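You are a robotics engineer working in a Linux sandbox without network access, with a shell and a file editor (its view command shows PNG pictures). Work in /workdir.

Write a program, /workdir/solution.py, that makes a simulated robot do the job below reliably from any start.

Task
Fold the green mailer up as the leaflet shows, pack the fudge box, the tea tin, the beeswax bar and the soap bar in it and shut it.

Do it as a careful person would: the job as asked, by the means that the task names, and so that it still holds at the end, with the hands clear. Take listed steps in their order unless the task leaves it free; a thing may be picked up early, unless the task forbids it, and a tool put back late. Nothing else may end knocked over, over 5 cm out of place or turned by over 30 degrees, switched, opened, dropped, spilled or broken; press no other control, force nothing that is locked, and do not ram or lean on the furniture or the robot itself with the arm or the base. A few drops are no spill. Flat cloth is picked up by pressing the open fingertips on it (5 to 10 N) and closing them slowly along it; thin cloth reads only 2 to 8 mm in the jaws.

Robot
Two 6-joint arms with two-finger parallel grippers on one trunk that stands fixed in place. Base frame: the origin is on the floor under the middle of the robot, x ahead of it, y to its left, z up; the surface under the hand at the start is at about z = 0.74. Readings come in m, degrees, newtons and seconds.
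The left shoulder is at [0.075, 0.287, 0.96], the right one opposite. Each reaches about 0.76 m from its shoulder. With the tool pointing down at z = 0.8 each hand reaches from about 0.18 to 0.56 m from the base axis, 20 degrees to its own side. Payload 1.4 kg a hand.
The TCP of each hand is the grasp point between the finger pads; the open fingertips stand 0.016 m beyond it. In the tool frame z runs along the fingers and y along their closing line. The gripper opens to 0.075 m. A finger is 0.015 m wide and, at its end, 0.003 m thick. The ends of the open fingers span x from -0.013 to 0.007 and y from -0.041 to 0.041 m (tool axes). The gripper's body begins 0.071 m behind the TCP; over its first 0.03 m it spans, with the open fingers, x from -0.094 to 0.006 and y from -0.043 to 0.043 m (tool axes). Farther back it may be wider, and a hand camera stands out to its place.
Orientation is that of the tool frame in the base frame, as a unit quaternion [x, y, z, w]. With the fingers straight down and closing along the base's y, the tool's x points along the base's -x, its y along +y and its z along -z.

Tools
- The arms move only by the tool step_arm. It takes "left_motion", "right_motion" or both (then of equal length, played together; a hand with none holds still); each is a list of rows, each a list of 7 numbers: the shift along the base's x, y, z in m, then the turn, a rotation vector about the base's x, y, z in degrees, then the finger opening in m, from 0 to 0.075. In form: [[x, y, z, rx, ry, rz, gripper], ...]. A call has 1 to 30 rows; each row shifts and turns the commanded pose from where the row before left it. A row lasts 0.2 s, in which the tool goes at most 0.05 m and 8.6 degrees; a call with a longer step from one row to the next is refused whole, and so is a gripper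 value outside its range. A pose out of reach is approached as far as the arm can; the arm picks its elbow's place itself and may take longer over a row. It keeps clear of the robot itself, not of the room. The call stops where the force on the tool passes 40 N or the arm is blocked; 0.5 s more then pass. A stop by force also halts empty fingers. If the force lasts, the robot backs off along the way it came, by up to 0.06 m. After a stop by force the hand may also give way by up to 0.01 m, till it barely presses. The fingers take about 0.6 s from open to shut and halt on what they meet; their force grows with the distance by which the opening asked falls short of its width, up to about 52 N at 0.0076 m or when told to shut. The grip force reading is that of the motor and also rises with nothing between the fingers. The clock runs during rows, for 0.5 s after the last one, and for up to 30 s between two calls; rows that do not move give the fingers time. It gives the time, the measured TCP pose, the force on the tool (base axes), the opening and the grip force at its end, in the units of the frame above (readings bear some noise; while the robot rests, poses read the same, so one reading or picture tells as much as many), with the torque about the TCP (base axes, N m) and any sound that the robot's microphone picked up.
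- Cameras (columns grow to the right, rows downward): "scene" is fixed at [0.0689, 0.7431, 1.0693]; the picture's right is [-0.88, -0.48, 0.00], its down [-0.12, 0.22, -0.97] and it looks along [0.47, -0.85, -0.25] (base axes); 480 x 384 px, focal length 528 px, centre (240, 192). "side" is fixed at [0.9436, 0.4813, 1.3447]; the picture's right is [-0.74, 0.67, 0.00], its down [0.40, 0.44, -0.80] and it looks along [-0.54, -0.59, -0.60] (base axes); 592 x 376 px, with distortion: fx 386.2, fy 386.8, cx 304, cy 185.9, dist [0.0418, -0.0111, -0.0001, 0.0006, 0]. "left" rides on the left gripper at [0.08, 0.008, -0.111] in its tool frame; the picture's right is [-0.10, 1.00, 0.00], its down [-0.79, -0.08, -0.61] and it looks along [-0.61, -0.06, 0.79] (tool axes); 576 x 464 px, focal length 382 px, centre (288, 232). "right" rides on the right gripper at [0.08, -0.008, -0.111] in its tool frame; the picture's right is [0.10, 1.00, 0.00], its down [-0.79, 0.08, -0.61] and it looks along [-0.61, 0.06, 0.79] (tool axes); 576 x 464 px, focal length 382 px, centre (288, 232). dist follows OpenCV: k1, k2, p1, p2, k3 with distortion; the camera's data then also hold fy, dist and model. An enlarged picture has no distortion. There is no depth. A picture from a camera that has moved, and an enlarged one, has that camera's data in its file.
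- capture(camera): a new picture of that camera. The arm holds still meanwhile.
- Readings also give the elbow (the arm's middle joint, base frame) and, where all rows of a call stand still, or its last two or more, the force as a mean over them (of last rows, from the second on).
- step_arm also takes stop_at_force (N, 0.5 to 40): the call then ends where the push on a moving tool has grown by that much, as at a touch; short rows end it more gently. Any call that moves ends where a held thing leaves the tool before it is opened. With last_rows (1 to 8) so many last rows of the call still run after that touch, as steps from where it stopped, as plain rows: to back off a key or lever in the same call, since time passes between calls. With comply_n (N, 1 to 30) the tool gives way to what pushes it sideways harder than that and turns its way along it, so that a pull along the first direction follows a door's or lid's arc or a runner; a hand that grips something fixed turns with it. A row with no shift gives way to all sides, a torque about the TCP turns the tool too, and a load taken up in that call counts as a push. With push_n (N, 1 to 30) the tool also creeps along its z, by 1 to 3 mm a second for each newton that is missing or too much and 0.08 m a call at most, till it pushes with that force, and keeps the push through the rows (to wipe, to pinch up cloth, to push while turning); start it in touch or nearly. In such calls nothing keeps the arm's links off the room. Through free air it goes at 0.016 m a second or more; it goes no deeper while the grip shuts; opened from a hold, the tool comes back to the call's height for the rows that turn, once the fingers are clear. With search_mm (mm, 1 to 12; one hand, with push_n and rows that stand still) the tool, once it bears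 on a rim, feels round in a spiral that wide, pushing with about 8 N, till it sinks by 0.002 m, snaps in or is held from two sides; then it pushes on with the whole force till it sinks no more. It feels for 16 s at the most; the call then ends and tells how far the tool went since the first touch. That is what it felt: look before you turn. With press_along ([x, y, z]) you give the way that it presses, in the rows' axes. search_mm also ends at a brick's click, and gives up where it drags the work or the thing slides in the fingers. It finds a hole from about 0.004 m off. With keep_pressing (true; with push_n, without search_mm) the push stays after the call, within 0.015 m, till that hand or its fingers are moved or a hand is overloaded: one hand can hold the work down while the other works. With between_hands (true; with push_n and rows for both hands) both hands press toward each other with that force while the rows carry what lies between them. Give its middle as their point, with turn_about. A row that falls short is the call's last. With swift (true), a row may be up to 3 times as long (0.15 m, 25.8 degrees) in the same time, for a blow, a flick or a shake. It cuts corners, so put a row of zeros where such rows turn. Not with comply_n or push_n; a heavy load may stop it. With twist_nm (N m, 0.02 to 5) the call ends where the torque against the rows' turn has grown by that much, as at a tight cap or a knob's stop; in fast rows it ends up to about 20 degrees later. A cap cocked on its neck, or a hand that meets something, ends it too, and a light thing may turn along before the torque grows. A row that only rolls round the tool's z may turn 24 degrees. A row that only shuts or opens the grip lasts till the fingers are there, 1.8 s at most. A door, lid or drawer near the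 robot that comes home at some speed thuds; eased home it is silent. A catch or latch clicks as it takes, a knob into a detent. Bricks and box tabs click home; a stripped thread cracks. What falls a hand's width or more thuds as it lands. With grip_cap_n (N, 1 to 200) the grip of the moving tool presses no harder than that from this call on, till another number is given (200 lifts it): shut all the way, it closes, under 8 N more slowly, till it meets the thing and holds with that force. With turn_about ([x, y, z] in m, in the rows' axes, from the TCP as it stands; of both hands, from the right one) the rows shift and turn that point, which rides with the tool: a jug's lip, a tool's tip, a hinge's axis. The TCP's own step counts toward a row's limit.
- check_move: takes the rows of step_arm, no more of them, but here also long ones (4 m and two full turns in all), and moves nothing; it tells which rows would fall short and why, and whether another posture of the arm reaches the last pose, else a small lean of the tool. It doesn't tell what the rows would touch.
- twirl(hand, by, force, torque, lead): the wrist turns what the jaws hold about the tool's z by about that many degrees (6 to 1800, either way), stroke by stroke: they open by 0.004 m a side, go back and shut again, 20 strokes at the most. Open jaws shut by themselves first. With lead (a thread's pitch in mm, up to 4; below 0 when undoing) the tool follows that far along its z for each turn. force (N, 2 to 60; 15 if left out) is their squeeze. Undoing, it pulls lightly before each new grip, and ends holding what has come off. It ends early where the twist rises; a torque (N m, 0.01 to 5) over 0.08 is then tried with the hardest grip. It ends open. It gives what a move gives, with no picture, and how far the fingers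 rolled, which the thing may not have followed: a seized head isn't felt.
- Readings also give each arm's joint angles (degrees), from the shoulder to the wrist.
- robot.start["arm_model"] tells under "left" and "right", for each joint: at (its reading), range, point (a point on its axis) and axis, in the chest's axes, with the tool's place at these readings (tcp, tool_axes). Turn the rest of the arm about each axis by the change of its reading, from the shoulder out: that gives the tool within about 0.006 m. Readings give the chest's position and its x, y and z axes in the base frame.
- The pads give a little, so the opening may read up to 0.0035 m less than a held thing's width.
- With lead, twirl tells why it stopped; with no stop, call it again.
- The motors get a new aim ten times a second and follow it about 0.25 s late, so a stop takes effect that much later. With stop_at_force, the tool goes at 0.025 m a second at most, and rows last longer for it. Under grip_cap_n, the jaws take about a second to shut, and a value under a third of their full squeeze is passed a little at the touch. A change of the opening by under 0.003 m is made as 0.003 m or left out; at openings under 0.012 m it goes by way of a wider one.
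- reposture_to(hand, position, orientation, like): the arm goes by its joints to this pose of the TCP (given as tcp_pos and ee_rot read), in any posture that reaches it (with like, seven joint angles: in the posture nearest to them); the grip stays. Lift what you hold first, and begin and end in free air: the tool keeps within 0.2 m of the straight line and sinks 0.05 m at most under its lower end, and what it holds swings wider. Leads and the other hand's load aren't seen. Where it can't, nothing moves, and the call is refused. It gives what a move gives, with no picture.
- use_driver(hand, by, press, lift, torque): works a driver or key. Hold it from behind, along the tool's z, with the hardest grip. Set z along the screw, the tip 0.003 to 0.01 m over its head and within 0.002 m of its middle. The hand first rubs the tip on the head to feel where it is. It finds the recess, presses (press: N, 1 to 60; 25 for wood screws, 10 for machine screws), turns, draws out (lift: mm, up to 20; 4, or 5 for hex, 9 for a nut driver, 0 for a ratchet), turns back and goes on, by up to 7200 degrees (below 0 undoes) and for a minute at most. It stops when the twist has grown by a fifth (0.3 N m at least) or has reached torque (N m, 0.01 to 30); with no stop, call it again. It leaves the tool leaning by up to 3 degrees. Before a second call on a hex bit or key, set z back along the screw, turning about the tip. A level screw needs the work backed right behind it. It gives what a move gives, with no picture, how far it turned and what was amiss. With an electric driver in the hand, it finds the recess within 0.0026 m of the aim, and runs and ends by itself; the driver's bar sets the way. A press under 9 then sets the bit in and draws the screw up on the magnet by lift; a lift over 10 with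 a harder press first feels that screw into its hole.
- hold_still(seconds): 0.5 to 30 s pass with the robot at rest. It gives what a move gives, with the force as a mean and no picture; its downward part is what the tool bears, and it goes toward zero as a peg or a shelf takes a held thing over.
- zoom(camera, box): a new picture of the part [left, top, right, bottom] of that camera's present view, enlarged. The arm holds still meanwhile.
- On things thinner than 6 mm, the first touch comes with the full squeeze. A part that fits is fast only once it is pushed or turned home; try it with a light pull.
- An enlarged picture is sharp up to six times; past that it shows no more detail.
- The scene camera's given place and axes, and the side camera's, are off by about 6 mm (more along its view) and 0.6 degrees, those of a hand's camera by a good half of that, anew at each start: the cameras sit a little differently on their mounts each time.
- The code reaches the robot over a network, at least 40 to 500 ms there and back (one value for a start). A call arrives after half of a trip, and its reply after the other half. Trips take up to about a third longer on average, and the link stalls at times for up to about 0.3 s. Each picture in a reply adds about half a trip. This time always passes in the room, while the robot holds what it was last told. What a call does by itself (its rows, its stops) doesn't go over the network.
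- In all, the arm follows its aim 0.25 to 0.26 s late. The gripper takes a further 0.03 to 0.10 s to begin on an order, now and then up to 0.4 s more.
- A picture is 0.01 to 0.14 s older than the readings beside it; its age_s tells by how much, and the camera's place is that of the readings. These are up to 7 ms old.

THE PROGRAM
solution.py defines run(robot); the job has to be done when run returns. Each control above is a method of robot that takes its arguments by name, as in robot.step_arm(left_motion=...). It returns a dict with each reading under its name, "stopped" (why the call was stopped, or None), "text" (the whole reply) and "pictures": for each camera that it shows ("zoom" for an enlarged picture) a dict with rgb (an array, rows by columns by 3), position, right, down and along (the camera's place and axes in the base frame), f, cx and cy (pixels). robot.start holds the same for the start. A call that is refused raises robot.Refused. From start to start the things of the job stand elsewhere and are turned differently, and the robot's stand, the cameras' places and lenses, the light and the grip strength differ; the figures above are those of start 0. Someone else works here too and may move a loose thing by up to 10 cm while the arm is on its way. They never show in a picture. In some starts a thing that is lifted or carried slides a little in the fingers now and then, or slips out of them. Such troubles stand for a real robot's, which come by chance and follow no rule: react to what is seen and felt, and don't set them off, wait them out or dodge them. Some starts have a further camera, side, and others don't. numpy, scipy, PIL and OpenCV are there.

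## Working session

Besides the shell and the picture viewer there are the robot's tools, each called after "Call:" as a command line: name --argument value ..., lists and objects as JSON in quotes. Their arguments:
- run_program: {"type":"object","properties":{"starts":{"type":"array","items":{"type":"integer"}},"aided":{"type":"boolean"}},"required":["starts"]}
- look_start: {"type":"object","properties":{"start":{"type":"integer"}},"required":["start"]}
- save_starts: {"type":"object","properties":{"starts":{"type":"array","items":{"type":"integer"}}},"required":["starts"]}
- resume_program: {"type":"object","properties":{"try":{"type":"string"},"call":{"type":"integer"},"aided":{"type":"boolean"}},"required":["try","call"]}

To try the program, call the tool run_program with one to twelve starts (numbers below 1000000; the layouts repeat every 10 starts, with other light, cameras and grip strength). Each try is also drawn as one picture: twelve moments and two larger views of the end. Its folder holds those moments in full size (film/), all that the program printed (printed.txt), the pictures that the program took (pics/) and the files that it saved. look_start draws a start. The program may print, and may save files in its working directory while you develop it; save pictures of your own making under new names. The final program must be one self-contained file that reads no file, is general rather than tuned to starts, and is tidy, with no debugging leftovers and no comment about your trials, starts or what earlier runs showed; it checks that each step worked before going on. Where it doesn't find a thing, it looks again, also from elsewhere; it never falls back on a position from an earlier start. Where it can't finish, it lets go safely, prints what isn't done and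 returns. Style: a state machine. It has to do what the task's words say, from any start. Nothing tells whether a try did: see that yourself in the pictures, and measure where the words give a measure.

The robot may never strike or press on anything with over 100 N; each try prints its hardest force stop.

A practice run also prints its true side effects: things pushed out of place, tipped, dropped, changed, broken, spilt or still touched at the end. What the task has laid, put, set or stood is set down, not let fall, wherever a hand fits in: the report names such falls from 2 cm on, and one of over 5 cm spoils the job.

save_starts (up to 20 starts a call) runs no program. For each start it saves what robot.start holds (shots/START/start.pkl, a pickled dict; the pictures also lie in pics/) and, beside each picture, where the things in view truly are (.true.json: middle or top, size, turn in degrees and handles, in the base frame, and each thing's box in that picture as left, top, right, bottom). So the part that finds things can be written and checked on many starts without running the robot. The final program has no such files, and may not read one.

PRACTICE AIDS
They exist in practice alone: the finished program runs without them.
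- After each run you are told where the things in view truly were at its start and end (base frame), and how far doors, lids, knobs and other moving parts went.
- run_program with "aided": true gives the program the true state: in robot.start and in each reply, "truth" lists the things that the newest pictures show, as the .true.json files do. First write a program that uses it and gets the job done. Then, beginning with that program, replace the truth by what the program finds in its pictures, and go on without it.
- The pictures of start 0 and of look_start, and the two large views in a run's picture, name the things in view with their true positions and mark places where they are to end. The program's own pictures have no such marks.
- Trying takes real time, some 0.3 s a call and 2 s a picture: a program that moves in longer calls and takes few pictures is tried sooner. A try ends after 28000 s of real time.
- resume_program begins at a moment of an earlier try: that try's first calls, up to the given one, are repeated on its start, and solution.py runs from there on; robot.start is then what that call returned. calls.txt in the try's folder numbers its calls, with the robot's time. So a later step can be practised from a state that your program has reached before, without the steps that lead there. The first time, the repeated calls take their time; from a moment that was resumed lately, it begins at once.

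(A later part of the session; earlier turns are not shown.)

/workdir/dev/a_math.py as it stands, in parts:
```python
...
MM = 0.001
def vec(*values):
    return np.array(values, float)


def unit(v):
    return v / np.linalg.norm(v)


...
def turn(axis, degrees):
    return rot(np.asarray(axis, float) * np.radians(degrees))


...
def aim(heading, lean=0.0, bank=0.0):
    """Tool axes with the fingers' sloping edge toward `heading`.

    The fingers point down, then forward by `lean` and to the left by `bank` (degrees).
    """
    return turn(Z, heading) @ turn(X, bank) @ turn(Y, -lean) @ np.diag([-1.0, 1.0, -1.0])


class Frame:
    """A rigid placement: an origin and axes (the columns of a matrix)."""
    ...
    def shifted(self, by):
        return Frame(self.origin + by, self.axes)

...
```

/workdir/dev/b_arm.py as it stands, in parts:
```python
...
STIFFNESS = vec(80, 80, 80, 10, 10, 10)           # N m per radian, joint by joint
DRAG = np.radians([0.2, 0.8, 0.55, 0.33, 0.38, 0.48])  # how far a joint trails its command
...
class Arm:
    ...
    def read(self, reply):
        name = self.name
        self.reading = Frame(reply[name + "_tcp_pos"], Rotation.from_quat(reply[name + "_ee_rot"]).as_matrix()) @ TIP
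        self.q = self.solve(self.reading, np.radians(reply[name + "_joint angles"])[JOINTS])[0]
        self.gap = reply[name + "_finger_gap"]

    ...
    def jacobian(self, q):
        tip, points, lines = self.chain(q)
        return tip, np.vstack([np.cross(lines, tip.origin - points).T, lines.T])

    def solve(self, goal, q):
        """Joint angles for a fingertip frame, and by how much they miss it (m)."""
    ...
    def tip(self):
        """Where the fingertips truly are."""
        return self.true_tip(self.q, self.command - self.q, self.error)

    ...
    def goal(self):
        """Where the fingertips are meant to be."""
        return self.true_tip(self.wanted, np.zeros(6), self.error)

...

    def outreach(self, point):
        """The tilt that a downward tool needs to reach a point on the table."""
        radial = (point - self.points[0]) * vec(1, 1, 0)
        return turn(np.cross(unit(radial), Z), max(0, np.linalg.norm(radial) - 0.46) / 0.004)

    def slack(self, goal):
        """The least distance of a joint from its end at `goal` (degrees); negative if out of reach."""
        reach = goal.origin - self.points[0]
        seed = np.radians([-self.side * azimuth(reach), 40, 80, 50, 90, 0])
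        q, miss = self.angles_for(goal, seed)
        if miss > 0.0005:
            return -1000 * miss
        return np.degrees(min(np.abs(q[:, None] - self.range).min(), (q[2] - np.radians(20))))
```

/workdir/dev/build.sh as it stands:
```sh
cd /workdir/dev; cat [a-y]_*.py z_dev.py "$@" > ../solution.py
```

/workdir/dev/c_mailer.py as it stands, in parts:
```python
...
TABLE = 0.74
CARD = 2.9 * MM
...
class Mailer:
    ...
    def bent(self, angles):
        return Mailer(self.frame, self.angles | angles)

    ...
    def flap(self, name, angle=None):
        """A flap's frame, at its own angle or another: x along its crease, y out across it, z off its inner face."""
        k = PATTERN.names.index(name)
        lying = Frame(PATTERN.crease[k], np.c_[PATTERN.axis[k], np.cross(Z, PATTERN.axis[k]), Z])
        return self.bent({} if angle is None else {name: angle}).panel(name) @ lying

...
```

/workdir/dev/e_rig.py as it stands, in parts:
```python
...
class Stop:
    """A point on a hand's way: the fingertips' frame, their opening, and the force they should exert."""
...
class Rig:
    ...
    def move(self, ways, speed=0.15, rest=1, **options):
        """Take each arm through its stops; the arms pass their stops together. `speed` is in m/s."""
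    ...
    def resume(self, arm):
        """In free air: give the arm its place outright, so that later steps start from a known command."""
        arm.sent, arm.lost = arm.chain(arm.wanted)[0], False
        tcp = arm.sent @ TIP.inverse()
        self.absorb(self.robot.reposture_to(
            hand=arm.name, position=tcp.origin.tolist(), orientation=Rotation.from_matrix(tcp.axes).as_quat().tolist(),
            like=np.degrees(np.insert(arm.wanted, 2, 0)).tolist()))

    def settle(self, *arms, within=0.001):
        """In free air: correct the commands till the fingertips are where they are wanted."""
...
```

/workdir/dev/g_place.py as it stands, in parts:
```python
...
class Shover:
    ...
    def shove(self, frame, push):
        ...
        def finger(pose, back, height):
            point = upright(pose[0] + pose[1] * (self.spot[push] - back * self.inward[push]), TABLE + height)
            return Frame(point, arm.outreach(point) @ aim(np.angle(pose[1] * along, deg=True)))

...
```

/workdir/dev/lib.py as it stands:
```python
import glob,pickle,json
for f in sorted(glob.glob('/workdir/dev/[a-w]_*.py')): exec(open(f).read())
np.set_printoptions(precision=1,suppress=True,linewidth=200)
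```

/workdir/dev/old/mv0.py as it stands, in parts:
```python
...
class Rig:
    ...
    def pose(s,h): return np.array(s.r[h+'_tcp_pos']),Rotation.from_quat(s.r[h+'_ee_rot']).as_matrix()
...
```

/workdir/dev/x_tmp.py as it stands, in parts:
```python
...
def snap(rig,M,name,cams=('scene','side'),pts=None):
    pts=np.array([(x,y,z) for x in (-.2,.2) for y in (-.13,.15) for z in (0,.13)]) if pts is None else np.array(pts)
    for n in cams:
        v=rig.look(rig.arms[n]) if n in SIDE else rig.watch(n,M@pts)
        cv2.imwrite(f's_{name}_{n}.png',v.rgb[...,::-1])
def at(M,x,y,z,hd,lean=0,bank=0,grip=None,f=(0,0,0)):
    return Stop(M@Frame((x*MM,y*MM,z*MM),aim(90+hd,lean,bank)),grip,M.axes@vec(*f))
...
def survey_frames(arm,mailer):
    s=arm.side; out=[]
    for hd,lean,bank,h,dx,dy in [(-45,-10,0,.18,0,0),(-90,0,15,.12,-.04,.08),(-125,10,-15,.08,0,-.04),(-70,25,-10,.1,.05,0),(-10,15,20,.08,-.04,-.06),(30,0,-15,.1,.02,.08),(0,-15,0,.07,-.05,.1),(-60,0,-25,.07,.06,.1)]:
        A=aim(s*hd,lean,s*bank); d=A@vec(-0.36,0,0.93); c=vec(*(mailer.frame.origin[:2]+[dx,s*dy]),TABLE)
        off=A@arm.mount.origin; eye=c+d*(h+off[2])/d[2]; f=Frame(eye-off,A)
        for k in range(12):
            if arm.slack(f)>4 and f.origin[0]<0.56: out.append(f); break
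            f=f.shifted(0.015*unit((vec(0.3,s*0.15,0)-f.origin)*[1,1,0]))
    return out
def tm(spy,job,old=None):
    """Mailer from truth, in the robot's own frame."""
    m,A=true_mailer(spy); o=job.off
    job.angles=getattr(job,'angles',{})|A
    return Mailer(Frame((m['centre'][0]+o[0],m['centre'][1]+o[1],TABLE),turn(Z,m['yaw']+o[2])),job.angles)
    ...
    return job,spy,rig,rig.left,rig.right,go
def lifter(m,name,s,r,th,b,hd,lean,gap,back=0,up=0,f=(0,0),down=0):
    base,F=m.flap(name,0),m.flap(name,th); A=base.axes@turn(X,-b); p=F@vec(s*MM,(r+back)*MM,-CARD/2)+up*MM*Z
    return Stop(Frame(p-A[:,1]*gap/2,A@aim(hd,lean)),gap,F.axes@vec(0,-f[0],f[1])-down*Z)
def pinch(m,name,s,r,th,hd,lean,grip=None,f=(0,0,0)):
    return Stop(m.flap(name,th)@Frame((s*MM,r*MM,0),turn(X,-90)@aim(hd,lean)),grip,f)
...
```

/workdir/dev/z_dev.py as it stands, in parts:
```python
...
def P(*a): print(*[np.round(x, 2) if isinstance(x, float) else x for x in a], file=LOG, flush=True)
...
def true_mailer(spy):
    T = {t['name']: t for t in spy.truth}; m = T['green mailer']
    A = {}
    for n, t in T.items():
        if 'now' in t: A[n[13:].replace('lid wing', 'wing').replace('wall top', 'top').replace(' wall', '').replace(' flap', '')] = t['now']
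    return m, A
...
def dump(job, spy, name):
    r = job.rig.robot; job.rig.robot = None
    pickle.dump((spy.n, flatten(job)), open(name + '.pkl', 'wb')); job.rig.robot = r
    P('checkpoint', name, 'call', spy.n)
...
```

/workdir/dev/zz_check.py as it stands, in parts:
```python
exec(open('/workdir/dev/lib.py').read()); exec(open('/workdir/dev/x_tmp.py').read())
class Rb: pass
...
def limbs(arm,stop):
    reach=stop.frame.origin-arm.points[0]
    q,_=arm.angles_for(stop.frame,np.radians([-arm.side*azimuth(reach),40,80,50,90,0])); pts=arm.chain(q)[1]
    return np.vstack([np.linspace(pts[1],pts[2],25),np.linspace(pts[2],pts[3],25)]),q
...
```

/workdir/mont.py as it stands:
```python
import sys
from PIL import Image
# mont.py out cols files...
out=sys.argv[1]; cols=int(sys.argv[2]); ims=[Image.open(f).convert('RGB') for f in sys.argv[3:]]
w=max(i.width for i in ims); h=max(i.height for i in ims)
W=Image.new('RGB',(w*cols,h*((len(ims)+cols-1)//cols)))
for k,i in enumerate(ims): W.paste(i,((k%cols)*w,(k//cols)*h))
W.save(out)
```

View /workdir/runs/019_start0/film.png

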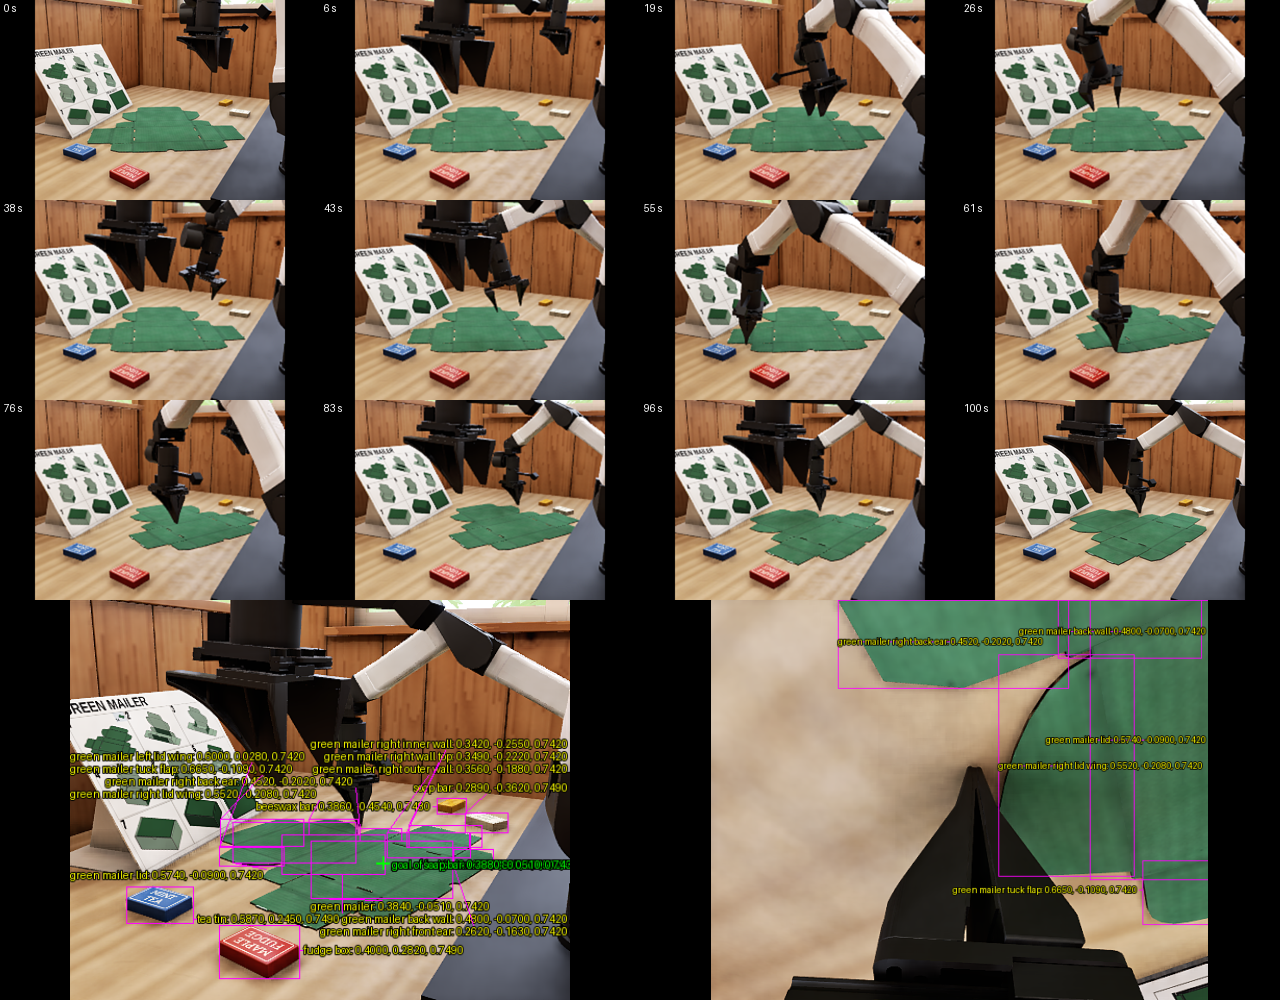

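```bash
cd /workdir/dev; cat > /tmp/t.py <<'E'
exec(open('/workdir/dev/zz_check.py').read())
import itertools
for r in (0.35,0.4,.44,.47,.5,.53,.56):
  out=''
  for t in (0,5,10,15,20,25,30):
    f=Frame((0.06+r,-.3,TABLE),aim(0,t)); q=limbs(R,Stop(f))[1]; J=R.jacobian(q)[1]
    w=max(np.linalg.norm(np.linalg.solve(J.T,DRAG*STIFFNESS*np.array(s))[:3]) for s in itertools.product((1,-1),repeat=6))
    out+=f' | {t}: el {np.degrees(q[2]):3.0f} F {w:4.0f}' if R.slack(f)>-15 and q[2]>.1 else f' | {t}: ------------'
  print(r,out)
E
python3 /tmp/t.py; tail -5 ../runs/019*/calls.txt
```

```text
0.35  | 0: el 100 F    8 | 5: el 107 F    8 | 10: el 114 F    7 | 15: el 120 F    7 | 20: el 126 F    7 | 25: el 132 F    7 | 30: el 138 F    7
0.4  | 0: el  83 F   10 | 5: el  91 F    9 | 10: el  99 F    8 | 15: el 106 F    8 | 20: el 113 F    8 | 25: el 119 F    7 | 30: el 125 F    7
0.44  | 0: el  65 F   12 | 5: el  75 F   10 | 10: el  85 F    9 | 15: el  93 F    9 | 20: el 100 F    8 | 25: el 107 F    8 | 30: el 114 F    7
0.47  | 0: el  46 F   19 | 5: el  61 F   13 | 10: el  72 F   11 | 15: el  82 F   10 | 20: el  90 F    9 | 25: el  98 F    8 | 30: el 105 F    8
0.5  | 0: ------------ | 5: el  40 F   23 | 10: el  57 F   14 | 15: el  69 F   12 | 20: el  79 F   10 | 25: el  88 F    9 | 30: el  95 F    8
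0.53  | 0: ------------ | 5: ------------ | 10: el  31 F   35 | 15: el  52 F   16 | 20: el  65 F   12 | 25: el  76 F   10 | 30: el  85 F    9
0.56  | 0: ------------ | 5: ------------ | 10: ------------ | 15: el  18 F  134 | 20: el  47 F   19 | 25: el  61 F   13 | 30: el  72 F   11
47 91.5 s zoom
48 95.7 s step_arm
49 97.0 s step_arm
50 98.2 s step_arm
51 99.5 s step_arm
```

```bash
cd /workdir/dev; python3 - <<'E'
s=open('/workdir/dev/b_arm.py').read()
a=s.index('    def outreach'); b=s.index('    def slack')
s=s[:a]+'''    def outreach(self, frame):
        """The frame, tilted away from the shoulder as far as the arm needs to reach it in comfort."""
        axis = np.cross(unit((frame.origin - self.points[0]) * vec(1, 1, 0)), Z)
        tilted = [Frame(frame.origin, turn(axis, tilt) @ frame.axes) for tilt in range(0, 52, 3)]
        return max(tilted, key=lambda option: min(self.slack(option), 8))

'''+s[b:]
s=s.replace("(q[2] - np.radians(20))","q[2] - np.radians(50)")
s=s.replace("            return -1000 * miss\n","            return -50 - 1000 * miss\n")
open('/workdir/dev/b_arm.py','w').write(s)
s=open('/workdir/dev/g_place.py').read()
s=s.replace("return Frame(point, arm.outreach(point) @ aim(np.angle(pose[1] * along, deg=True)))","return arm.outreach(Frame(point, aim(np.angle(pose[1] * along, deg=True))))")
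open('/workdir/dev/g_place.py','w').write(s)
E
sed -i 's/arm.slack(f)>4 and/arm.slack(f)>3 and/' x_tmp.py; sh build.sh e4.py
```

```text
(no output)
```

Call:
run_program --starts '[0]' --aided true

```text
start 0: the program ran to its end; ended at 212 s after 107 calls; force stops 0; side effects: none; picture: runs/020_start0/film.png
truly, at the start (base frame, m): green mailer middle [0.453, 0.0, 0.741], turned -147.0 degrees; fudge box middle [0.4, 0.282, 0.749], turned -10.0 degrees; green mailer inside top [0.455, -0.003, 0.743], turned -147.0 degrees; tea tin middle [0.587, 0.245, 0.749], turned 179.0 degrees; beeswax bar middle [0.386, -0.454, 0.748], turned -100.0 degrees; soap bar middle [0.293, -0.324, 0.749], turned 179.0 degrees; green mailer right back ear middle [0.393, -0.154, 0.741], turned to 0.0 degrees (shut 90.0, open 0.0); green mailer right lid wing middle [0.459, -0.23, 0.741], turned to 0.0 degrees (shut 90.0, open 0.0); green mailer right inner wall middle [0.278, -0.114, 0.741], turned to 0.0 degrees (shut 90.0, open 0.0); green mailer right wall top middle [0.306, -0.095, 0.741], turned to 0.0 degrees (shut 90.0, open 0.0); green mailer right front ear middle [0.287, 0.007, 0.741], turned to -0.0 degrees (shut 90.0, open 0.0); green mailer right outer wall middle [0.335, -0.076, 0.741], turned to 0.0 degrees (shut 90.0, open 0.0); green mailer front wall middle [0.399, 0.082, 0.741], turned to 0.0 degrees (shut 90.0, open 0.0); green mailer back wall middle [0.506, -0.082, 0.741], turned to -0.0 degrees (shut 90.0, open 0.0); green mailer lid middle [0.559, -0.162, 0.741], turned to 0.0 degrees (shut 90.0, open 0.0); green mailer tuck flap middle [0.61, -0.24, 0.741], turned to -0.0 degrees (shut 90.0, open 0.0)
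truly, at the end (base frame, m): green mailer middle [0.383, -0.028, 0.742], turned -91.0 degrees; fudge box middle [0.4, 0.282, 0.749], turned -10.0 degrees; green mailer inside top [0.387, -0.028, 0.743], turned -91.0 degrees; tea tin middle [0.587, 0.245, 0.749], turned 179.0 degrees; beeswax bar middle [0.386, -0.454, 0.748], turned -100.0 degrees; soap bar middle [0.289, -0.339, 0.749], turned 159.0 degrees; green mailer right inner wall middle [0.379, -0.237, 0.742], turned to 0.0 degrees (shut 90.0, open 0.0); green mailer right wall top middle [0.38, -0.203, 0.742], turned to 0.0 degrees (shut 90.0, open 0.0); green mailer left inner wall middle [0.387, 0.181, 0.742], turned to 0.0 degrees (shut 90.0, open 0.0); green mailer right front ear middle [0.284, -0.161, 0.742], turned to 0.0 degrees (shut 90.0, open 0.0); green mailer right outer wall middle [0.381, -0.168, 0.742], turned to 0.0 degrees (shut 90.0, open 0.0); green mailer left wall top middle [0.386, 0.147, 0.742], turned to -0.0 degrees (shut 90.0, open 0.0); green mailer left front ear middle [0.289, 0.108, 0.742], turned to 0.1 degrees (shut 90.0, open 0.0); green mailer left outer wall middle [0.385, 0.112, 0.742], turned to 0.0 degrees (shut 90.0, open 0.0); green mailer right back ear middle [0.477, -0.164, 0.742], turned to 1.4 degrees (shut 90.0, open 0.0); green mailer left back ear middle [0.482, 0.105, 0.742], turned to 0.0 degrees (shut 90.0, open 0.0)
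truly, parts that move: green mailer right back ear turns from 90 (shut) to 0 (open) degrees: 0 at the start, 0 to 1.4 on the way, 1.4 at the end; green mailer right lid wing turns from 90 (shut) to 0 (open) degrees: 0 at the start, 0 to 0.1 on the way, 0 at the end; green mailer right inner wall turns from 90 (shut) to 0 (open) degrees: 0 at the start, 0 to 0 on the way, 0 at the end; green mailer right wall top turns from 90 (shut) to 0 (open) degrees: 0 at the start, 0 to 0 on the way, 0 at the end; green mailer right front ear turns from 90 (shut) to 0 (open) degrees: -0 at the start, -0 to -0 on the way, 0 at the end; green mailer right outer wall turns from 90 (shut) to 0 (open) degrees: 0 at the start, 0 to 0 on the way, 0 at the end; green mailer front wall turns from 90 (shut) to 0 (open) degrees: 0 at the start, 0 to 0 on the way, 0 at the end; green mailer back wall turns from 90 (shut) to 0 (open) degrees: -0 at the start, -0 to -0 on the way, -0 at the end
```

```bash
cd /workdir/runs; tail -n +10 020*/log.txt | cut -c1-300
```

```text
[453.    4.8 740. ] -146.82
[27]  [0.453, 0.0, 0.741] -147.0 tilt 0 {}
pred (-0.1665-0.098j) [385.8 -58.4 740. ] -126.66
[33] seen [393.4 -62.3 740. ] -126.6 0.97 0.38 [0.393, -0.068, 0.742] -127.0 tilt 0 {}
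pred (0.15030000000000002+0.21j) [408.1 -38.5 740. ] -116.52
[38] seen [401.3 -41.9 740. ] -119.0 0.97 0.38 [0.401, -0.048, 0.742] -119.0 tilt 0 {}
pred (-0.23850000000000002+0j) [371.  -86.2 740. ] -110.2
[47] seen [377.4 -82.5 740. ] -111.3 0.98 0.37 [0.377, -0.089, 0.742] -111.0 tilt 0 {}
pred (0.15030000000000002+0.21j) [376.9 -30.2 740. ] -98.37
[56] seen [375.8 -43.1 740. ] -98.5 0.98 0.38 [0.375, -0.049, 0.742] -98.0 tilt 0 {}
pred (0.14300000000000002+0.17400000000000002j) [389.3 -16.8 740. ] -88.0
[62] seen [384.7 -32.2 740. ] -91.8 0.96 0.37 [0.383, -0.037, 0.742] -92.0 tilt 0 {}
pred (0.1665+0.098j) [388.4 -17.9 740. ] -89.84
[67] seen [385.  -28.1 740. ] -91.2 0.97 0.37 [0.384, -0.033, 0.742] -91.0 tilt 0 {'right back ear': 1}
pred (0.1665+0.098j) [387.6 -18.  740. ] -89.86
[72] seen [384.6 -25.6 740. ] -91.2 0.97 0.37 [0.383, -0.031, 0.742] -91.0 tilt 0 {'right back ear': 1}
pred (0.1665+0.098j) [387.2 -15.6 740. ] -89.8
[81] seen [384.4 -23.  740. ] -91.0 0.97 0.37 [0.383, -0.028, 0.742] -91.0 tilt 0 {'right back ear': 1}
     True pred err [-2.   1.  -1.1] [ 0.7 -0.2  0.1]
     True pred err [-2.4 -0.4 -0.3] [0.  0.1 0.1]
     True pred err [1.5 0.  0.7] [ 0.1 -0.3  0.3]
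     True pred err [ 0.9 -0.1  0.3] [ 0.3  0.1 -0.3]
     True pred err [ 5.  -1.8 -0.7] [-0.4 -0.3 -0. ]
     True pred err [-0.7  0.7 -1.2] [-0.2 -0.3  0.2]
     True pred err [ 0.3  0.3 -0.7] [-0.4 -0.1  0. ]
     True pred err [-0.7  0.7  0.9] [-0.2 -0.   0.4]
[383.9 -23.1 740. ] -90.98
[107]  [0.383, -0.028, 0.742] -91.0 tilt 0 {'right back ear': 1}
checkpoint cal call 107
```

```bash
cd /workdir/dev; cat > e6.py <<'E'
def run(robot):
    job,spy,rig,L,R,go=resume('020*/cal',robot); m=tm(spy,job); M=m.frame
    go({L:[at(M,-45,0,80,0,0,-15,grip=0),at(M,-45,0,12,0,0,-15)]},0.2); rig.settle(L)
    go({L:at(M,-45,0,3,0,0,-15,f=(0,0,-20))})
    lf=lambda th,r=63.2,b=12,**k:lifter(m,'front',-80,r,th,b,0,20,.05,**k)
    go({R:[lf(0,back=5,up=70),lf(0,back=5,up=10)]},0.2); rig.settle(R)
    go({R:[lf(0,back=5,down=2),lf(0,f=(5,0),down=2)]},0.04)
    for th in (6,15,30,45,60,70): go({R:lf(th,f=(5,2.5))},0.04,th)
    snap(rig,M,'a',('scene','side'))
    m=go({R:[lf(55,b=20),lf(35,b=30,back=5)]}); th=m.angles['front']
    dump(job,spy,'a')
    for top in (70,90,110,125,140):
        ps=lambda a,F=0:lf(a,r=48,b=np.clip(80-a,-20,35),f=(0,F))
        go({R:ps(th-12)}); go({R:[ps(a,0 if a==th else 4) for a in np.linspace(th,top,5)]},0.05,top)
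        for F in (7,10):
            if true_mailer(spy)[1].get('front',0)<top-2: go({R:ps(top,F)},0.05,f'{top} F{F}')
        if top==125: snap(rig,M,'c',('scene','side'))
        est=top-24-.16*top; m=go({R:[ps(a) for a in np.linspace(top,est,4)]},0.06,'free'); th=m.angles['front']
E
sh build.sh e6.py
```

```text
(no output)
```

Call:
resume_program --try "020_start0" --call 107 --aided true

```text
start 0: the program crashed; ended at 245 s after 19 calls; force stops 1, the hardest at 56 N; side effects: gift mailer is still touched; gift mailer front is still touched; picture: runs/021_start0/film.png
truly, at the start (base frame, m): green mailer middle [0.453, 0.0, 0.741], turned -147.0 degrees; fudge box middle [0.4, 0.282, 0.749], turned -10.0 degrees; green mailer inside top [0.455, -0.003, 0.743], turned -147.0 degrees; tea tin middle [0.587, 0.245, 0.749], turned 179.0 degrees; beeswax bar middle [0.386, -0.454, 0.748], turned -100.0 degrees; soap bar middle [0.293, -0.324, 0.749], turned 179.0 degrees; green mailer right back ear middle [0.393, -0.154, 0.741], turned to 0.0 degrees (shut 90.0, open 0.0); green mailer right lid wing middle [0.459, -0.23, 0.741], turned to 0.0 degrees (shut 90.0, open 0.0); green mailer right inner wall middle [0.278, -0.114, 0.741], turned to 0.0 degrees (shut 90.0, open 0.0); green mailer right wall top middle [0.306, -0.095, 0.741], turned to 0.0 degrees (shut 90.0, open 0.0); green mailer right front ear middle [0.287, 0.007, 0.741], turned to -0.0 degrees (shut 90.0, open 0.0); green mailer right outer wall middle [0.335, -0.076, 0.741], turned to 0.0 degrees (shut 90.0, open 0.0); green mailer front wall middle [0.399, 0.082, 0.741], turned to 0.0 degrees (shut 90.0, open 0.0); green mailer back wall middle [0.506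, -0.082, 0.741], turned to -0.0 degrees (shut 90.0, open 0.0); green mailer lid middle [0.559, -0.162, 0.741], turned to 0.0 degrees (shut 90.0, open 0.0); green mailer tuck flap middle [0.61, -0.24, 0.741], turned to -0.0 degrees (shut 90.0, open 0.0)
truly, at the end (base frame, m): green mailer middle [0.387, -0.026, 0.742], turned -90.0 degrees; fudge box middle [0.4, 0.282, 0.749], turned -10.0 degrees; green mailer inside top [0.391, -0.026, 0.743], turned -90.0 degrees; tea tin middle [0.587, 0.245, 0.749], turned 179.0 degrees; beeswax bar middle [0.386, -0.454, 0.748], turned -100.0 degrees; soap bar middle [0.289, -0.339, 0.749], turned 159.0 degrees; green mailer right front ear middle [0.29, -0.161, 0.742], turned to 0.0 degrees (shut 90.0, open 0.0); green mailer left outer wall middle [0.388, 0.114, 0.742], turned to 0.0 degrees (shut 90.0, open 0.0); green mailer front wall middle [0.29, -0.026, 0.742], turned to -0.0 degrees (shut 90.0, open 0.0); green mailer back wall middle [0.486, -0.027, 0.742], turned to 0.0 degrees (shut 90.0, open 0.0); green mailer right outer wall middle [0.387, -0.166, 0.742], turned to 0.0 degrees (shut 90.0, open 0.0); green mailer left wall top middle [0.388, 0.149, 0.742], turned to -0.0 degrees (shut 90.0, open 0.0); green mailer left front ear middle [0.291, 0.109, 0.742], turned to 0.1 degrees (shut 90.0, open 0.0); green mailer left back ear middle [0.485, 0.108, 0.742], turned to 0.0 degrees (shut 90.0, open 0.0); green mailer right wall top middle [0.387, -0.201, 0.742], turned to 0.0 degrees (shut 90.0, open 0.0); green mailer left inner wall middle [0.388, 0.183, 0.742], turned to 0.0 degrees (shut 90.0, open 0.0)
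truly, parts that move: green mailer right back ear turns from 90 (shut) to 0 (open) degrees: 0 at the start, 0 to 1.4 on the way, 1.4 at the end; green mailer right lid wing turns from 90 (shut) to 0 (open) degrees: 0 at the start, 0 to 0.1 on the way, 0 at the end; green mailer right inner wall turns from 90 (shut) to 0 (open) degrees: 0 at the start, 0 to 0 on the way, 0 at the end; green mailer right wall top turns from 90 (shut) to 0 (open) degrees: 0 at the start, 0 to 0 on the way, 0 at the end; green mailer right front ear turns from 90 (shut) to 0 (open) degrees: -0 at the start, -0 to -0 on the way, 0 at the end; green mailer right outer wall turns from 90 (shut) to 0 (open) degrees: 0 at the start, 0 to 0 on the way, 0 at the end; green mailer front wall turns from 90 (shut) to 0 (open) degrees: 0 at the start, 0 to 0 on the way, -0 at the end; green mailer back wall turns from 90 (shut) to 0 (open) degrees: -0 at the start, -0 to -0 on the way, 0 at the end
Traceback (most recent call last):
  File "solution.py", line 965, in run
    go({R:ps(th-12)}); go({R:[ps(a,0 if a==th else 4) for a in np.linspace(th,top,5)]},0.05,top)
    ~~^^^^^^^^^^^^^^^
  File "solution.py", line 885, in go
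    rig.move(ways,v,**k); m=tm(spy,job)
    ~~~~~~~~^^^^^^^^^^^^
  File "solution.py", line 619, in move
    self.send(rows, **options)
    ~~~~~~~~~^^^^^^^^^^^^^^^^^
  File "solution.py", line 590, in send
    raise Trouble(f"the arm stopped short: {reply['stopped'] or 'out of reach'}")
<run_path>.Trouble: the arm stopped short: stopped in row 5 (right hand): the force on the tool passed its limit at 56 N (the readings are from after the stop); the commanded pose is now the measured one
```

```bash
cd /workdir/runs; cat 021*/log.txt; python3 ../mont.py /tmp/m.png 2 021*/s_*.png
```

```text
[108]  l at [-44.3   1.   12.4] miss [0.7 1.1 0.4] [ 0.4 -0.3  0.2] gap 0.0 F [-1.1 -0.1  1.6] [0.383, -0.028, 0.742] -91.0 tilt 0 {'right back ear': 1}
[113]  l at [-51.8  -2.1  -0.1] miss [-6.8 -2.1 -3.1] [-0.3  2.1 -0.1] gap 0.0 F [-0.3 -0.7 21.2] [0.383, -0.028, 0.741] -91.0 tilt 0 {}
[114]  r at [  80.7 -113.4   13.6] miss [ 0.6 -3.  -1.5] [-0.5 -0.4 -0.2] gap 50.0 F [0.5 0.7 2.9] [0.383, -0.028, 0.741] -91.0 tilt 0 {}
[116]  r at [  82.  -109.9   10.2] miss [ 1.9 -4.6  5.1] [-0.7 -0.5 -0.3] gap 50.4 F [  3.8 -10.6  14.5] [0.383, -0.028, 0.741] -91.0 tilt 0 {}
[117] 6 r at [ 66.  -75.4  30.7] miss [-14.1  30.8  18.9] [ 6.6  3.  -0.6] gap 50.0 F [ 0.5 -1.4 -1.5] [0.384, -0.028, 0.741] -91.0 tilt 0 {}
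[118] 15 r at [ 62.4 -67.2  42.9] miss [-17.7  37.4  21.4] [ 8.5  3.6 -0.6] gap 50.0 F [ 0.2 -0.7 -2.3] [0.384, -0.028, 0.741] -91.0 tilt 0 {}
[119] 30 r at [ 66.7 -63.6  55.9] miss [-13.4  35.   18.9] [ 8.   2.7 -0.7] gap 50.0 F [ 0.1 -1.1 -2.5] [0.384, -0.028, 0.741] -91.0 tilt 0 {}
[120] 45 r at [ 71.7 -57.5  64.8] miss [-8.4 31.4 14.6] [ 7.4  1.7 -0.8] gap 50.0 F [ 0.  -0.9 -1.5] [0.384, -0.028, 0.741] -91.0 tilt 0 {}
[121] 60 r at [ 76.4 -51.5  71.3] miss [-3.8 24.6 10.8] [ 5.7  0.9 -0.7] gap 50.0 F [ 0.4 -1.3 -2. ] [0.384, -0.028, 0.741] -91.0 tilt 0 {}
[122] 70 r at [ 80.6 -49.1  68.8] miss [ 0.5 17.1  3.3] [ 4.  -0.4 -0.4] gap 50.0 F [ 1.7 -2.9 -0.6] [0.384, -0.028, 0.741] -91.0 tilt 0 {}
[125]  r at [  78.8 -103.    54.8] miss [-1.3 -0.4  3. ] [-0.1  0.1  0.1] gap 50.0 F [1.1 1.4 2.9] [0.384, -0.028, 0.741] -91.0 tilt 0 {}
checkpoint a call 125
   [126] stops so far: 1, the hardest at 56 N | stopped in row 5 (right hand): the force on the tool passed its limit at 56 N (the readings are from after the stop); the commanded pose is now the measured one
```

```bash
cd /workdir/dev; python3 - <<'E'
s=open('/workdir/dev/x_tmp.py').read()
a=s.index('def lifter'); b=s.index('def pinch')
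s=s[:a]+'''def lifter(m,name,s,r,th,b,hd,lean,gap,back=0,up=0,f=(0,0),down=0,off=0):
    base,F=m.flap(name,0),m.flap(name,th); A=base.axes@turn(X,-b); p=F@vec(s*MM,(r+back)*MM,-CARD/2)+up*MM*Z
    T_=A@aim(hd,lean); corner=T_[:,0]*0.006*np.sign(lean)
    return Stop(Frame(p-A[:,1]*gap/2-corner+off,T_),gap,F.axes@vec(0,-f[0],f[1])-down*Z)
'''+s[b:]
open('/workdir/dev/x_tmp.py','w').write(s)
E
cat > e6.py <<'E'
def run(robot):
    job,spy,rig,L,R,go=resume('020*/cal',robot); m=tm(spy,job); M=m.frame
    go({L:[at(M,-45,0,80,0,0,-15,grip=0),at(M,-45,0,12,0,0,-15)]},0.2); rig.settle(L)
    go({L:[at(M,-45,0,3,0,0,-15,f=(0,0,-3)),at(M,-45,0,3,0,0,-15,f=(0,0,-20))]})
    off=np.zeros(3)
    lf=lambda th,r=63.2,b=12,**k:lifter(m,'front',-80,r,th,b,0,15,.05,off=off,**k)
    go({R:[lf(0,back=4,up=70),lf(0,back=4,up=8)]},0.2); rig.settle(R)
    go({R:[lf(0,back=4,down=2)]},0.03); off=(R.tip.origin-R.goal.origin)*Z
    go({R:[lf(0,down=1),lf(0,f=(7,0),down=1)]},0.04)
    snap(rig,M,'0',('right',))
    for th in (3,8,15,30,45,60,70): 
        if go({R:lf(th,f=(7,min(2.5,th/4)))},0.03,th).angles['front']<th/3-2: return
    snap(rig,M,'a',('scene','side'))
    m=go({R:[lf(55,b=20),lf(35,b=30,back=5)]}); th=m.angles['front']
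    dump(job,spy,'a')
    for top in (70,90,110,125,140):
        ps=lambda a,F=0:lf(a,r=48,b=np.clip(80-a,-20,35),f=(0,F))
        go({R:ps(th-12)}); go({R:[ps(a,0 if a==th else 4) for a in np.linspace(th,top,5)]},0.05,top)
        for F in (7,10):
            if true_mailer(spy)[1].get('front',0)<top-2: go({R:ps(top,F)},0.05,f'{top} F{F}')
        if top==125: snap(rig,M,'c',('scene','side'))
        est=top-24-.16*top; m=go({R:[ps(a) for a in np.linspace(top,est,4)]},0.06,'free'); th=m.angles['front']
E
sh build.sh e6.py
```

```text
(no output)
```

Call:
resume_program --try "020_start0" --call 107 --aided true

```text
start 0: the program ran to its end; ended at 237 s after 15 calls; force stops 0; side effects: gift mailer is still touched; picture: runs/022_start0/film.png
truly, at the start (base frame, m): green mailer middle [0.453, 0.0, 0.741], turned -147.0 degrees; fudge box middle [0.4, 0.282, 0.749], turned -10.0 degrees; green mailer inside top [0.455, -0.003, 0.743], turned -147.0 degrees; tea tin middle [0.587, 0.245, 0.749], turned 179.0 degrees; beeswax bar middle [0.386, -0.454, 0.748], turned -100.0 degrees; soap bar middle [0.293, -0.324, 0.749], turned 179.0 degrees; green mailer right back ear middle [0.393, -0.154, 0.741], turned to 0.0 degrees (shut 90.0, open 0.0); green mailer right lid wing middle [0.459, -0.23, 0.741], turned to 0.0 degrees (shut 90.0, open 0.0); green mailer right inner wall middle [0.278, -0.114, 0.741], turned to 0.0 degrees (shut 90.0, open 0.0); green mailer right wall top middle [0.306, -0.095, 0.741], turned to 0.0 degrees (shut 90.0, open 0.0); green mailer right front ear middle [0.287, 0.007, 0.741], turned to -0.0 degrees (shut 90.0, open 0.0); green mailer right outer wall middle [0.335, -0.076, 0.741], turned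 to 0.0 degrees (shut 90.0, open 0.0); green mailer front wall middle [0.399, 0.082, 0.741], turned to 0.0 degrees (shut 90.0, open 0.0); green mailer back wall middle [0.506, -0.082, 0.741], turned to -0.0 degrees (shut 90.0, open 0.0); green mailer lid middle [0.559, -0.162, 0.741], turned to 0.0 degrees (shut 90.0, open 0.0); green mailer tuck flap middle [0.61, -0.24, 0.741], turned to -0.0 degrees (shut 90.0, open 0.0)
truly, at the end (base frame, m): green mailer middle [0.383, -0.028, 0.741], turned -91.0 degrees; fudge box middle [0.4, 0.282, 0.749], turned -10.0 degrees; green mailer inside top [0.387, -0.028, 0.743], turned -91.0 degrees; tea tin middle [0.587, 0.245, 0.749], turned 179.0 degrees; beeswax bar middle [0.386, -0.454, 0.748], turned -100.0 degrees; soap bar middle [0.289, -0.339, 0.749], turned 159.0 degrees; green mailer front wall middle [0.285, -0.026, 0.741], turned to 0.0 degrees (shut 90.0, open 0.0); green mailer left outer wall middle [0.385, 0.112, 0.742], turned to 0.0 degrees (shut 90.0, open 0.0); green mailer right front ear middle [0.284, -0.161, 0.742], turned to 0.0 degrees (shut 90.0, open 0.0); green mailer back wall middle [0.481, -0.03, 0.742], turned to 0.0 degrees (shut 90.0, open 0.0); green mailer right outer wall middle [0.381, -0.168, 0.742], turned to 0.0 degrees (shut 90.0, open 0.0); green mailer left wall top middle [0.386, 0.147, 0.742], turned to -0.0 degrees (shut 90.0, open 0.0); green mailer left front ear middle [0.289, 0.108, 0.742], turned to 0.1 degrees (shut 90.0, open 0.0); green mailer left back ear middle [0.482, 0.105, 0.742], turned to 0.0 degrees (shut 90.0, open 0.0); green mailer right wall top middle [0.38, -0.203, 0.742], turned to 0.0 degrees (shut 90.0, open 0.0); green mailer left inner wall middle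 [0.387, 0.181, 0.742], turned to 0.0 degrees (shut 90.0, open 0.0)
truly, parts that move: green mailer right back ear turns from 90 (shut) to 0 (open) degrees: 0 at the start, 0 to 1.4 on the way, 1.4 at the end; green mailer right lid wing turns from 90 (shut) to 0 (open) degrees: 0 at the start, 0 to 0 on the way, 0 at the end; green mailer right inner wall turns from 90 (shut) to 0 (open) degrees: 0 at the start, 0 to 0 on the way, 0 at the end; green mailer right wall top turns from 90 (shut) to 0 (open) degrees: 0 at the start, 0 to 0 on the way, 0 at the end; green mailer right front ear turns from 90 (shut) to 0 (open) degrees: -0 at the start, -0 to -0 on the way, 0 at the end; green mailer right outer wall turns from 90 (shut) to 0 (open) degrees: 0 at the start, 0 to 0 on the way, 0 at the end; green mailer front wall turns from 90 (shut) to 0 (open) degrees: 0 at the start, 0 to 0 on the way, 0 at the end; green mailer back wall turns from 90 (shut) to 0 (open) degrees: -0 at the start, -0 to -0 on the way, 0 at the end
```

```bash
cd /workdir/runs; cat 022*/log.txt; python3 ../mont.py /tmp/m.png 2 022*/s_*.png
```

```text
[108]  l at [-44.3   1.   12.4] miss [0.7 1.1 0.4] [ 0.4 -0.3  0.2] gap 0.0 F [-1.1 -0.1  1.6] [0.383, -0.028, 0.742] -91.0 tilt 0 {'right back ear': 1}
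[112]  l at [-52.2  -0.6  -0.1] miss [-7.1 -0.5 -3. ] [0.1 1.5 0.3] gap 0.0 F [-0.9 -2.6 21.9] [0.383, -0.028, 0.741] -91.0 tilt 0 {}
[113]  r at [  74.8 -111.5   14.4] miss [ 0.5 -1.8 -0.3] [-0.1 -0.6  0. ] gap 50.0 F [-0.5  0.1  2.2] [0.383, -0.028, 0.741] -91.0 tilt 0 {}
[118]  r at [  76.3 -112.8    9.1] miss [ 2.  -3.1  2.5] [-0.7 -0.3  0.1] gap 50.0 F [ 2.1 -2.5 10.6] [0.383, -0.028, 0.741] -91.0 tilt 0 {}
[119]  r at [ 60.1 -68.2  27.6] miss [-14.2  37.5  18.4] [ 8.1  2.5 -1. ] gap 50.0 F [ 1.1 -2.   1.6] [0.383, -0.028, 0.741] -91.0 tilt 0 {}
[121] 3 r at [ 58.7 -64.1  32.3] miss [-15.6  41.6  19.9] [ 9.1  2.9 -1.2] gap 50.0 F [ 0.  -0.1 -2. ] [0.383, -0.028, 0.741] -91.0 tilt 0 {}
[122] 8 r at [ 55.5 -58.7  40.5] miss [-18.9  46.6  22.6] [ 9.9  3.7 -1.2] gap 50.0 F [ 0.1 -1.  -2.4] [0.383, -0.028, 0.741] -91.0 tilt 0 {}
```

```bash
cd /workdir/dev; python3 - <<'E'
s=open('/workdir/dev/e6.py').read()
s=s.replace('''    go({R:[lf(0,down=1),lf(0,f=(7,0),down=1)]},0.04)
''','''    go({R:[lf(0,back=-6,down=2),lf(0,back=-6,f=(3,0),down=3)]},0.04); off=off+R.tip.origin-lf(0).frame.origin; P(off*1000)
    go({R:[lf(0,f=(7,0),down=2)]},0.04)
''')
open('/workdir/dev/e6.py','w').write(s)
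E
sh build.sh e6.py
```

```text
(no output)
```

Call:
resume_program --try "020_start0" --call 107 --aided true

```text
start 0: the program ran to its end; ended at 239 s after 16 calls; force stops 0; side effects: gift mailer is still touched; picture: runs/023_start0/film.png
truly, at the start (base frame, m): green mailer middle [0.453, 0.0, 0.741], turned -147.0 degrees; fudge box middle [0.4, 0.282, 0.749], turned -10.0 degrees; green mailer inside top [0.455, -0.003, 0.743], turned -147.0 degrees; tea tin middle [0.587, 0.245, 0.749], turned 179.0 degrees; beeswax bar middle [0.386, -0.454, 0.748], turned -100.0 degrees; soap bar middle [0.293, -0.324, 0.749], turned 179.0 degrees; green mailer right back ear middle [0.393, -0.154, 0.741], turned to 0.0 degrees (shut 90.0, open 0.0); green mailer right lid wing middle [0.459, -0.23, 0.741], turned to 0.0 degrees (shut 90.0, open 0.0); green mailer right inner wall middle [0.278, -0.114, 0.741], turned to 0.0 degrees (shut 90.0, open 0.0); green mailer right wall top middle [0.306, -0.095, 0.741], turned to 0.0 degrees (shut 90.0, open 0.0); green mailer right front ear middle [0.287, 0.007, 0.741], turned to -0.0 degrees (shut 90.0, open 0.0); green mailer right outer wall middle [0.335, -0.076, 0.741], turned to 0.0 degrees (shut 90.0, open 0.0); green mailer front wall middle [0.399, 0.082, 0.741], turned to 0.0 degrees (shut 90.0, open 0.0); green mailer back wall middle [0.506, -0.082, 0.741], turned to -0.0 degrees (shut 90.0, open 0.0); green mailer lid middle [0.559, -0.162, 0.741], turned to 0.0 degrees (shut 90.0, open 0.0); green mailer tuck flap middle [0.61, -0.24, 0.741], turned to -0.0 degrees (shut 90.0, open 0.0)
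truly, at the end (base frame, m): green mailer middle [0.385, -0.027, 0.741], turned -90.0 degrees; fudge box middle [0.4, 0.282, 0.749], turned -10.0 degrees; green mailer inside top [0.389, -0.027, 0.743], turned -90.0 degrees; tea tin middle [0.587, 0.245, 0.749], turned 179.0 degrees; beeswax bar middle [0.386, -0.454, 0.748], turned -100.0 degrees; soap bar middle [0.289, -0.339, 0.749], turned 159.0 degrees; green mailer front wall middle [0.288, -0.027, 0.742], turned to 0.5 degrees (shut 90.0, open 0.0); green mailer left outer wall middle [0.385, 0.113, 0.742], turned to 0.0 degrees (shut 90.0, open 0.0); green mailer right front ear middle [0.288, -0.162, 0.742], turned to 0.0 degrees (shut 90.0, open 0.0); green mailer back wall middle [0.484, -0.028, 0.742], turned to 0.0 degrees (shut 90.0, open 0.0); green mailer right outer wall middle [0.385, -0.167, 0.742], turned to 0.0 degrees (shut 90.0, open 0.0); green mailer left wall top middle [0.386, 0.147, 0.742], turned to -0.0 degrees (shut 90.0, open 0.0); green mailer left back ear middle [0.482, 0.107, 0.742], turned to 0.0 degrees (shut 90.0, open 0.0); green mailer left front ear middle [0.289, 0.108, 0.742], turned to 0.1 degrees (shut 90.0, open 0.0); green mailer right wall top middle [0.385, -0.202, 0.742], turned to 0.0 degrees (shut 90.0, open 0.0); green mailer left inner wall middle [0.386, 0.182, 0.742], turned to 0.0 degrees (shut 90.0, open 0.0)
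truly, parts that move: green mailer right back ear turns from 90 (shut) to 0 (open) degrees: 0 at the start, 0 to 1.4 on the way, 1.4 at the end; green mailer right lid wing turns from 90 (shut) to 0 (open) degrees: 0 at the start, 0 to 0 on the way, 0 at the end; green mailer right inner wall turns from 90 (shut) to 0 (open) degrees: 0 at the start, 0 to 0 on the way, 0 at the end; green mailer right wall top turns from 90 (shut) to 0 (open) degrees: 0 at the start, 0 to 0 on the way, 0 at the end; green mailer right front ear turns from 90 (shut) to 0 (open) degrees: -0 at the start, -0 to -0 on the way, 0 at the end; green mailer right outer wall turns from 90 (shut) to 0 (open) degrees: 0 at the start, 0 to 0 on the way, 0 at the end; green mailer front wall turns from 90 (shut) to 0 (open) degrees: 0 at the start, 0 to 0.5 on the way, 0.5 at the end; green mailer back wall turns from 90 (shut) to 0 (open) degrees: -0 at the start, -0 to -0 on the way, 0 at the end
```

```bash
cd /workdir/runs; cat 023*/log.txt; python3 ../mont.py /tmp/m.png 2 023*/s_*.png
```

```text
[108]  l at [-44.3   1.   12.4] miss [0.7 1.1 0.4] [ 0.4 -0.3  0.2] gap 0.0 F [-1.1 -0.1  1.6] [0.383, -0.028, 0.742] -91.0 tilt 0 {'right back ear': 1}
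[113]  l at [-47.7  -0.6  -0.2] miss [-2.6 -0.5 -3.1] [-0.2  0.9 -0. ] gap 0.0 F [-0.6 -0.4 20.9] [0.383, -0.028, 0.741] -91.0 tilt 0 {}
[114]  r at [  75.5 -110.    14.3] miss [ 1.2 -0.3 -0.4] [ 0.1 -0.5 -0.3] gap 50.0 F [-1.6  1.6  1.1] [0.383, -0.028, 0.741] -91.0 tilt 0 {}
[118]  r at [  74.6 -110.7    9.5] miss [ 0.3 -1.   2.9] [-0.3 -0.2  0.2] gap 50.0 F [ 0.8 -1.6  9.2] [0.383, -0.028, 0.741] -91.0 tilt 0 {}
[119]  r at [  76.  -104.8    9.6] miss [ 1.7 -5.1  0.1] [-1.3 -0.3  0. ] gap 50.4 F [ 1.5 -4.4  4.5] [0.383, -0.028, 0.741] -91.0 tilt 0 {}
[ 0.8 -1.8  2.9]
[120]  r at [  77.3 -103.3   10.6] miss [1.2 2.5 1. ] [ 0.5 -0.4 -0.3] gap 50.4 F [-1.4 -1.5 -1.9] [0.384, -0.028, 0.741] -91.0 tilt 0 {}
[122] 3 r at [ 62.2 -75.3  28. ] miss [-13.   32.9  15.2] [ 7.6  2.2 -1.3] gap 50.0 F [-3.1  0.3 -3.8] [0.385, -0.027, 0.741] -90.0 tilt 0 {}
[123] 8 r at [ 55.1 -61.4  42. ] miss [-20.2  46.4  23.6] [10.2  3.6 -1.6] gap 50.0 F [-1.  -0.1 -2.2] [0.385, -0.027, 0.741] -90.0 tilt 0 {}
```

View /tmp/m.png

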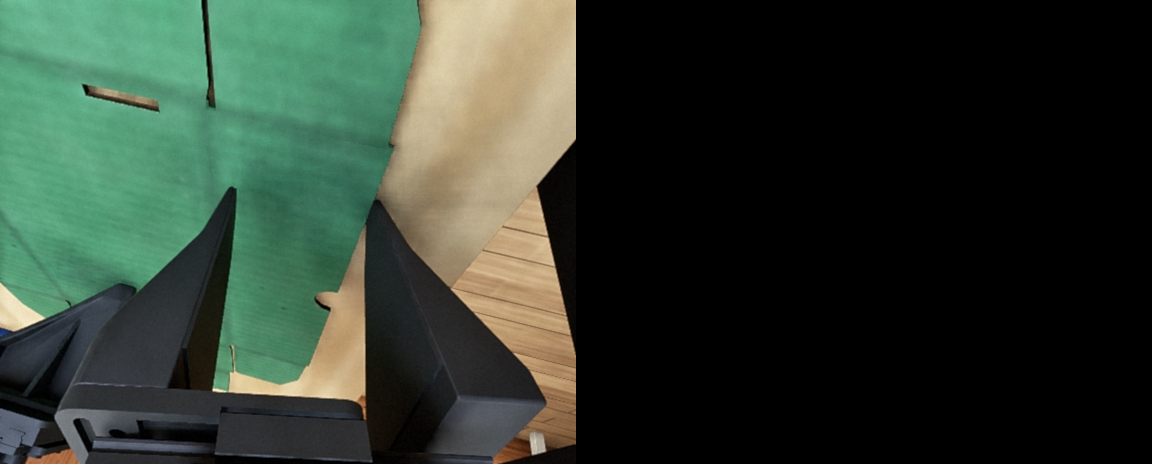

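```bash
cd /workdir/dev; cat > e6.py <<'E'
def run(robot):
    job,spy,rig,L,R,go=resume('020*/cal',robot); m=tm(spy,job); M=m.frame
    rig.move({L:[at(M,-45,0,80,0,0,-15,grip=0),at(M,-45,0,12,0,0,-15)]},0.2)
    rig.move({L:[at(M,-45,0,3,0,0,-15,f=(0,0,-3)),at(M,-45,0,3,0,0,-15,f=(0,0,-25))]})
    first=True
    for lean,b,Fr,v in ((0,12,7,.03),(0,12,7,.1),(0,5,7,.06),(0,20,7,.06),(0,12,12,.06),(15,12,12,.1),(0,28,7,.06)):
        off=np.zeros(3); m=tm(spy,job).bent({'front':0})
        lf=lambda th,r=63.2,**k:lifter(m,'front',-90,r,th,b,0,lean,.05,off=off,**k)
        rig.move({R:([lf(0,back=6,up=70)] if first else [])+[lf(0,back=6,up=20),lf(0,back=6,up=8)]},0.15); first=False; rig.settle(R,within=.002)
        rig.move({R:[lf(0,back=6,down=2)]},0.03); off=(R.tip.origin-R.goal.origin)*Z
        rig.move({R:[lf(0,back=-6,down=2),lf(0,back=-6,f=(3,0),down=3)]},0.04); off=off+R.tip.origin-lf(0).frame.origin; P(lean,b,Fr,v,'off',off*1000)
        go({R:[lf(0,f=(Fr,0),down=5)]},0.04)
        a=go({R:[lf(4,f=(Fr,1)),lf(9,f=(Fr,2))]},v).angles['front']
        if a>3: go({R:[lf(0,f=(2,0),down=1),lf(0,back=6)]},0.05)
        else: rig.move({R:Stop(R.tip.shifted(.01*Z))})
E
sh build.sh e6.py
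```

```text
(no output)
```

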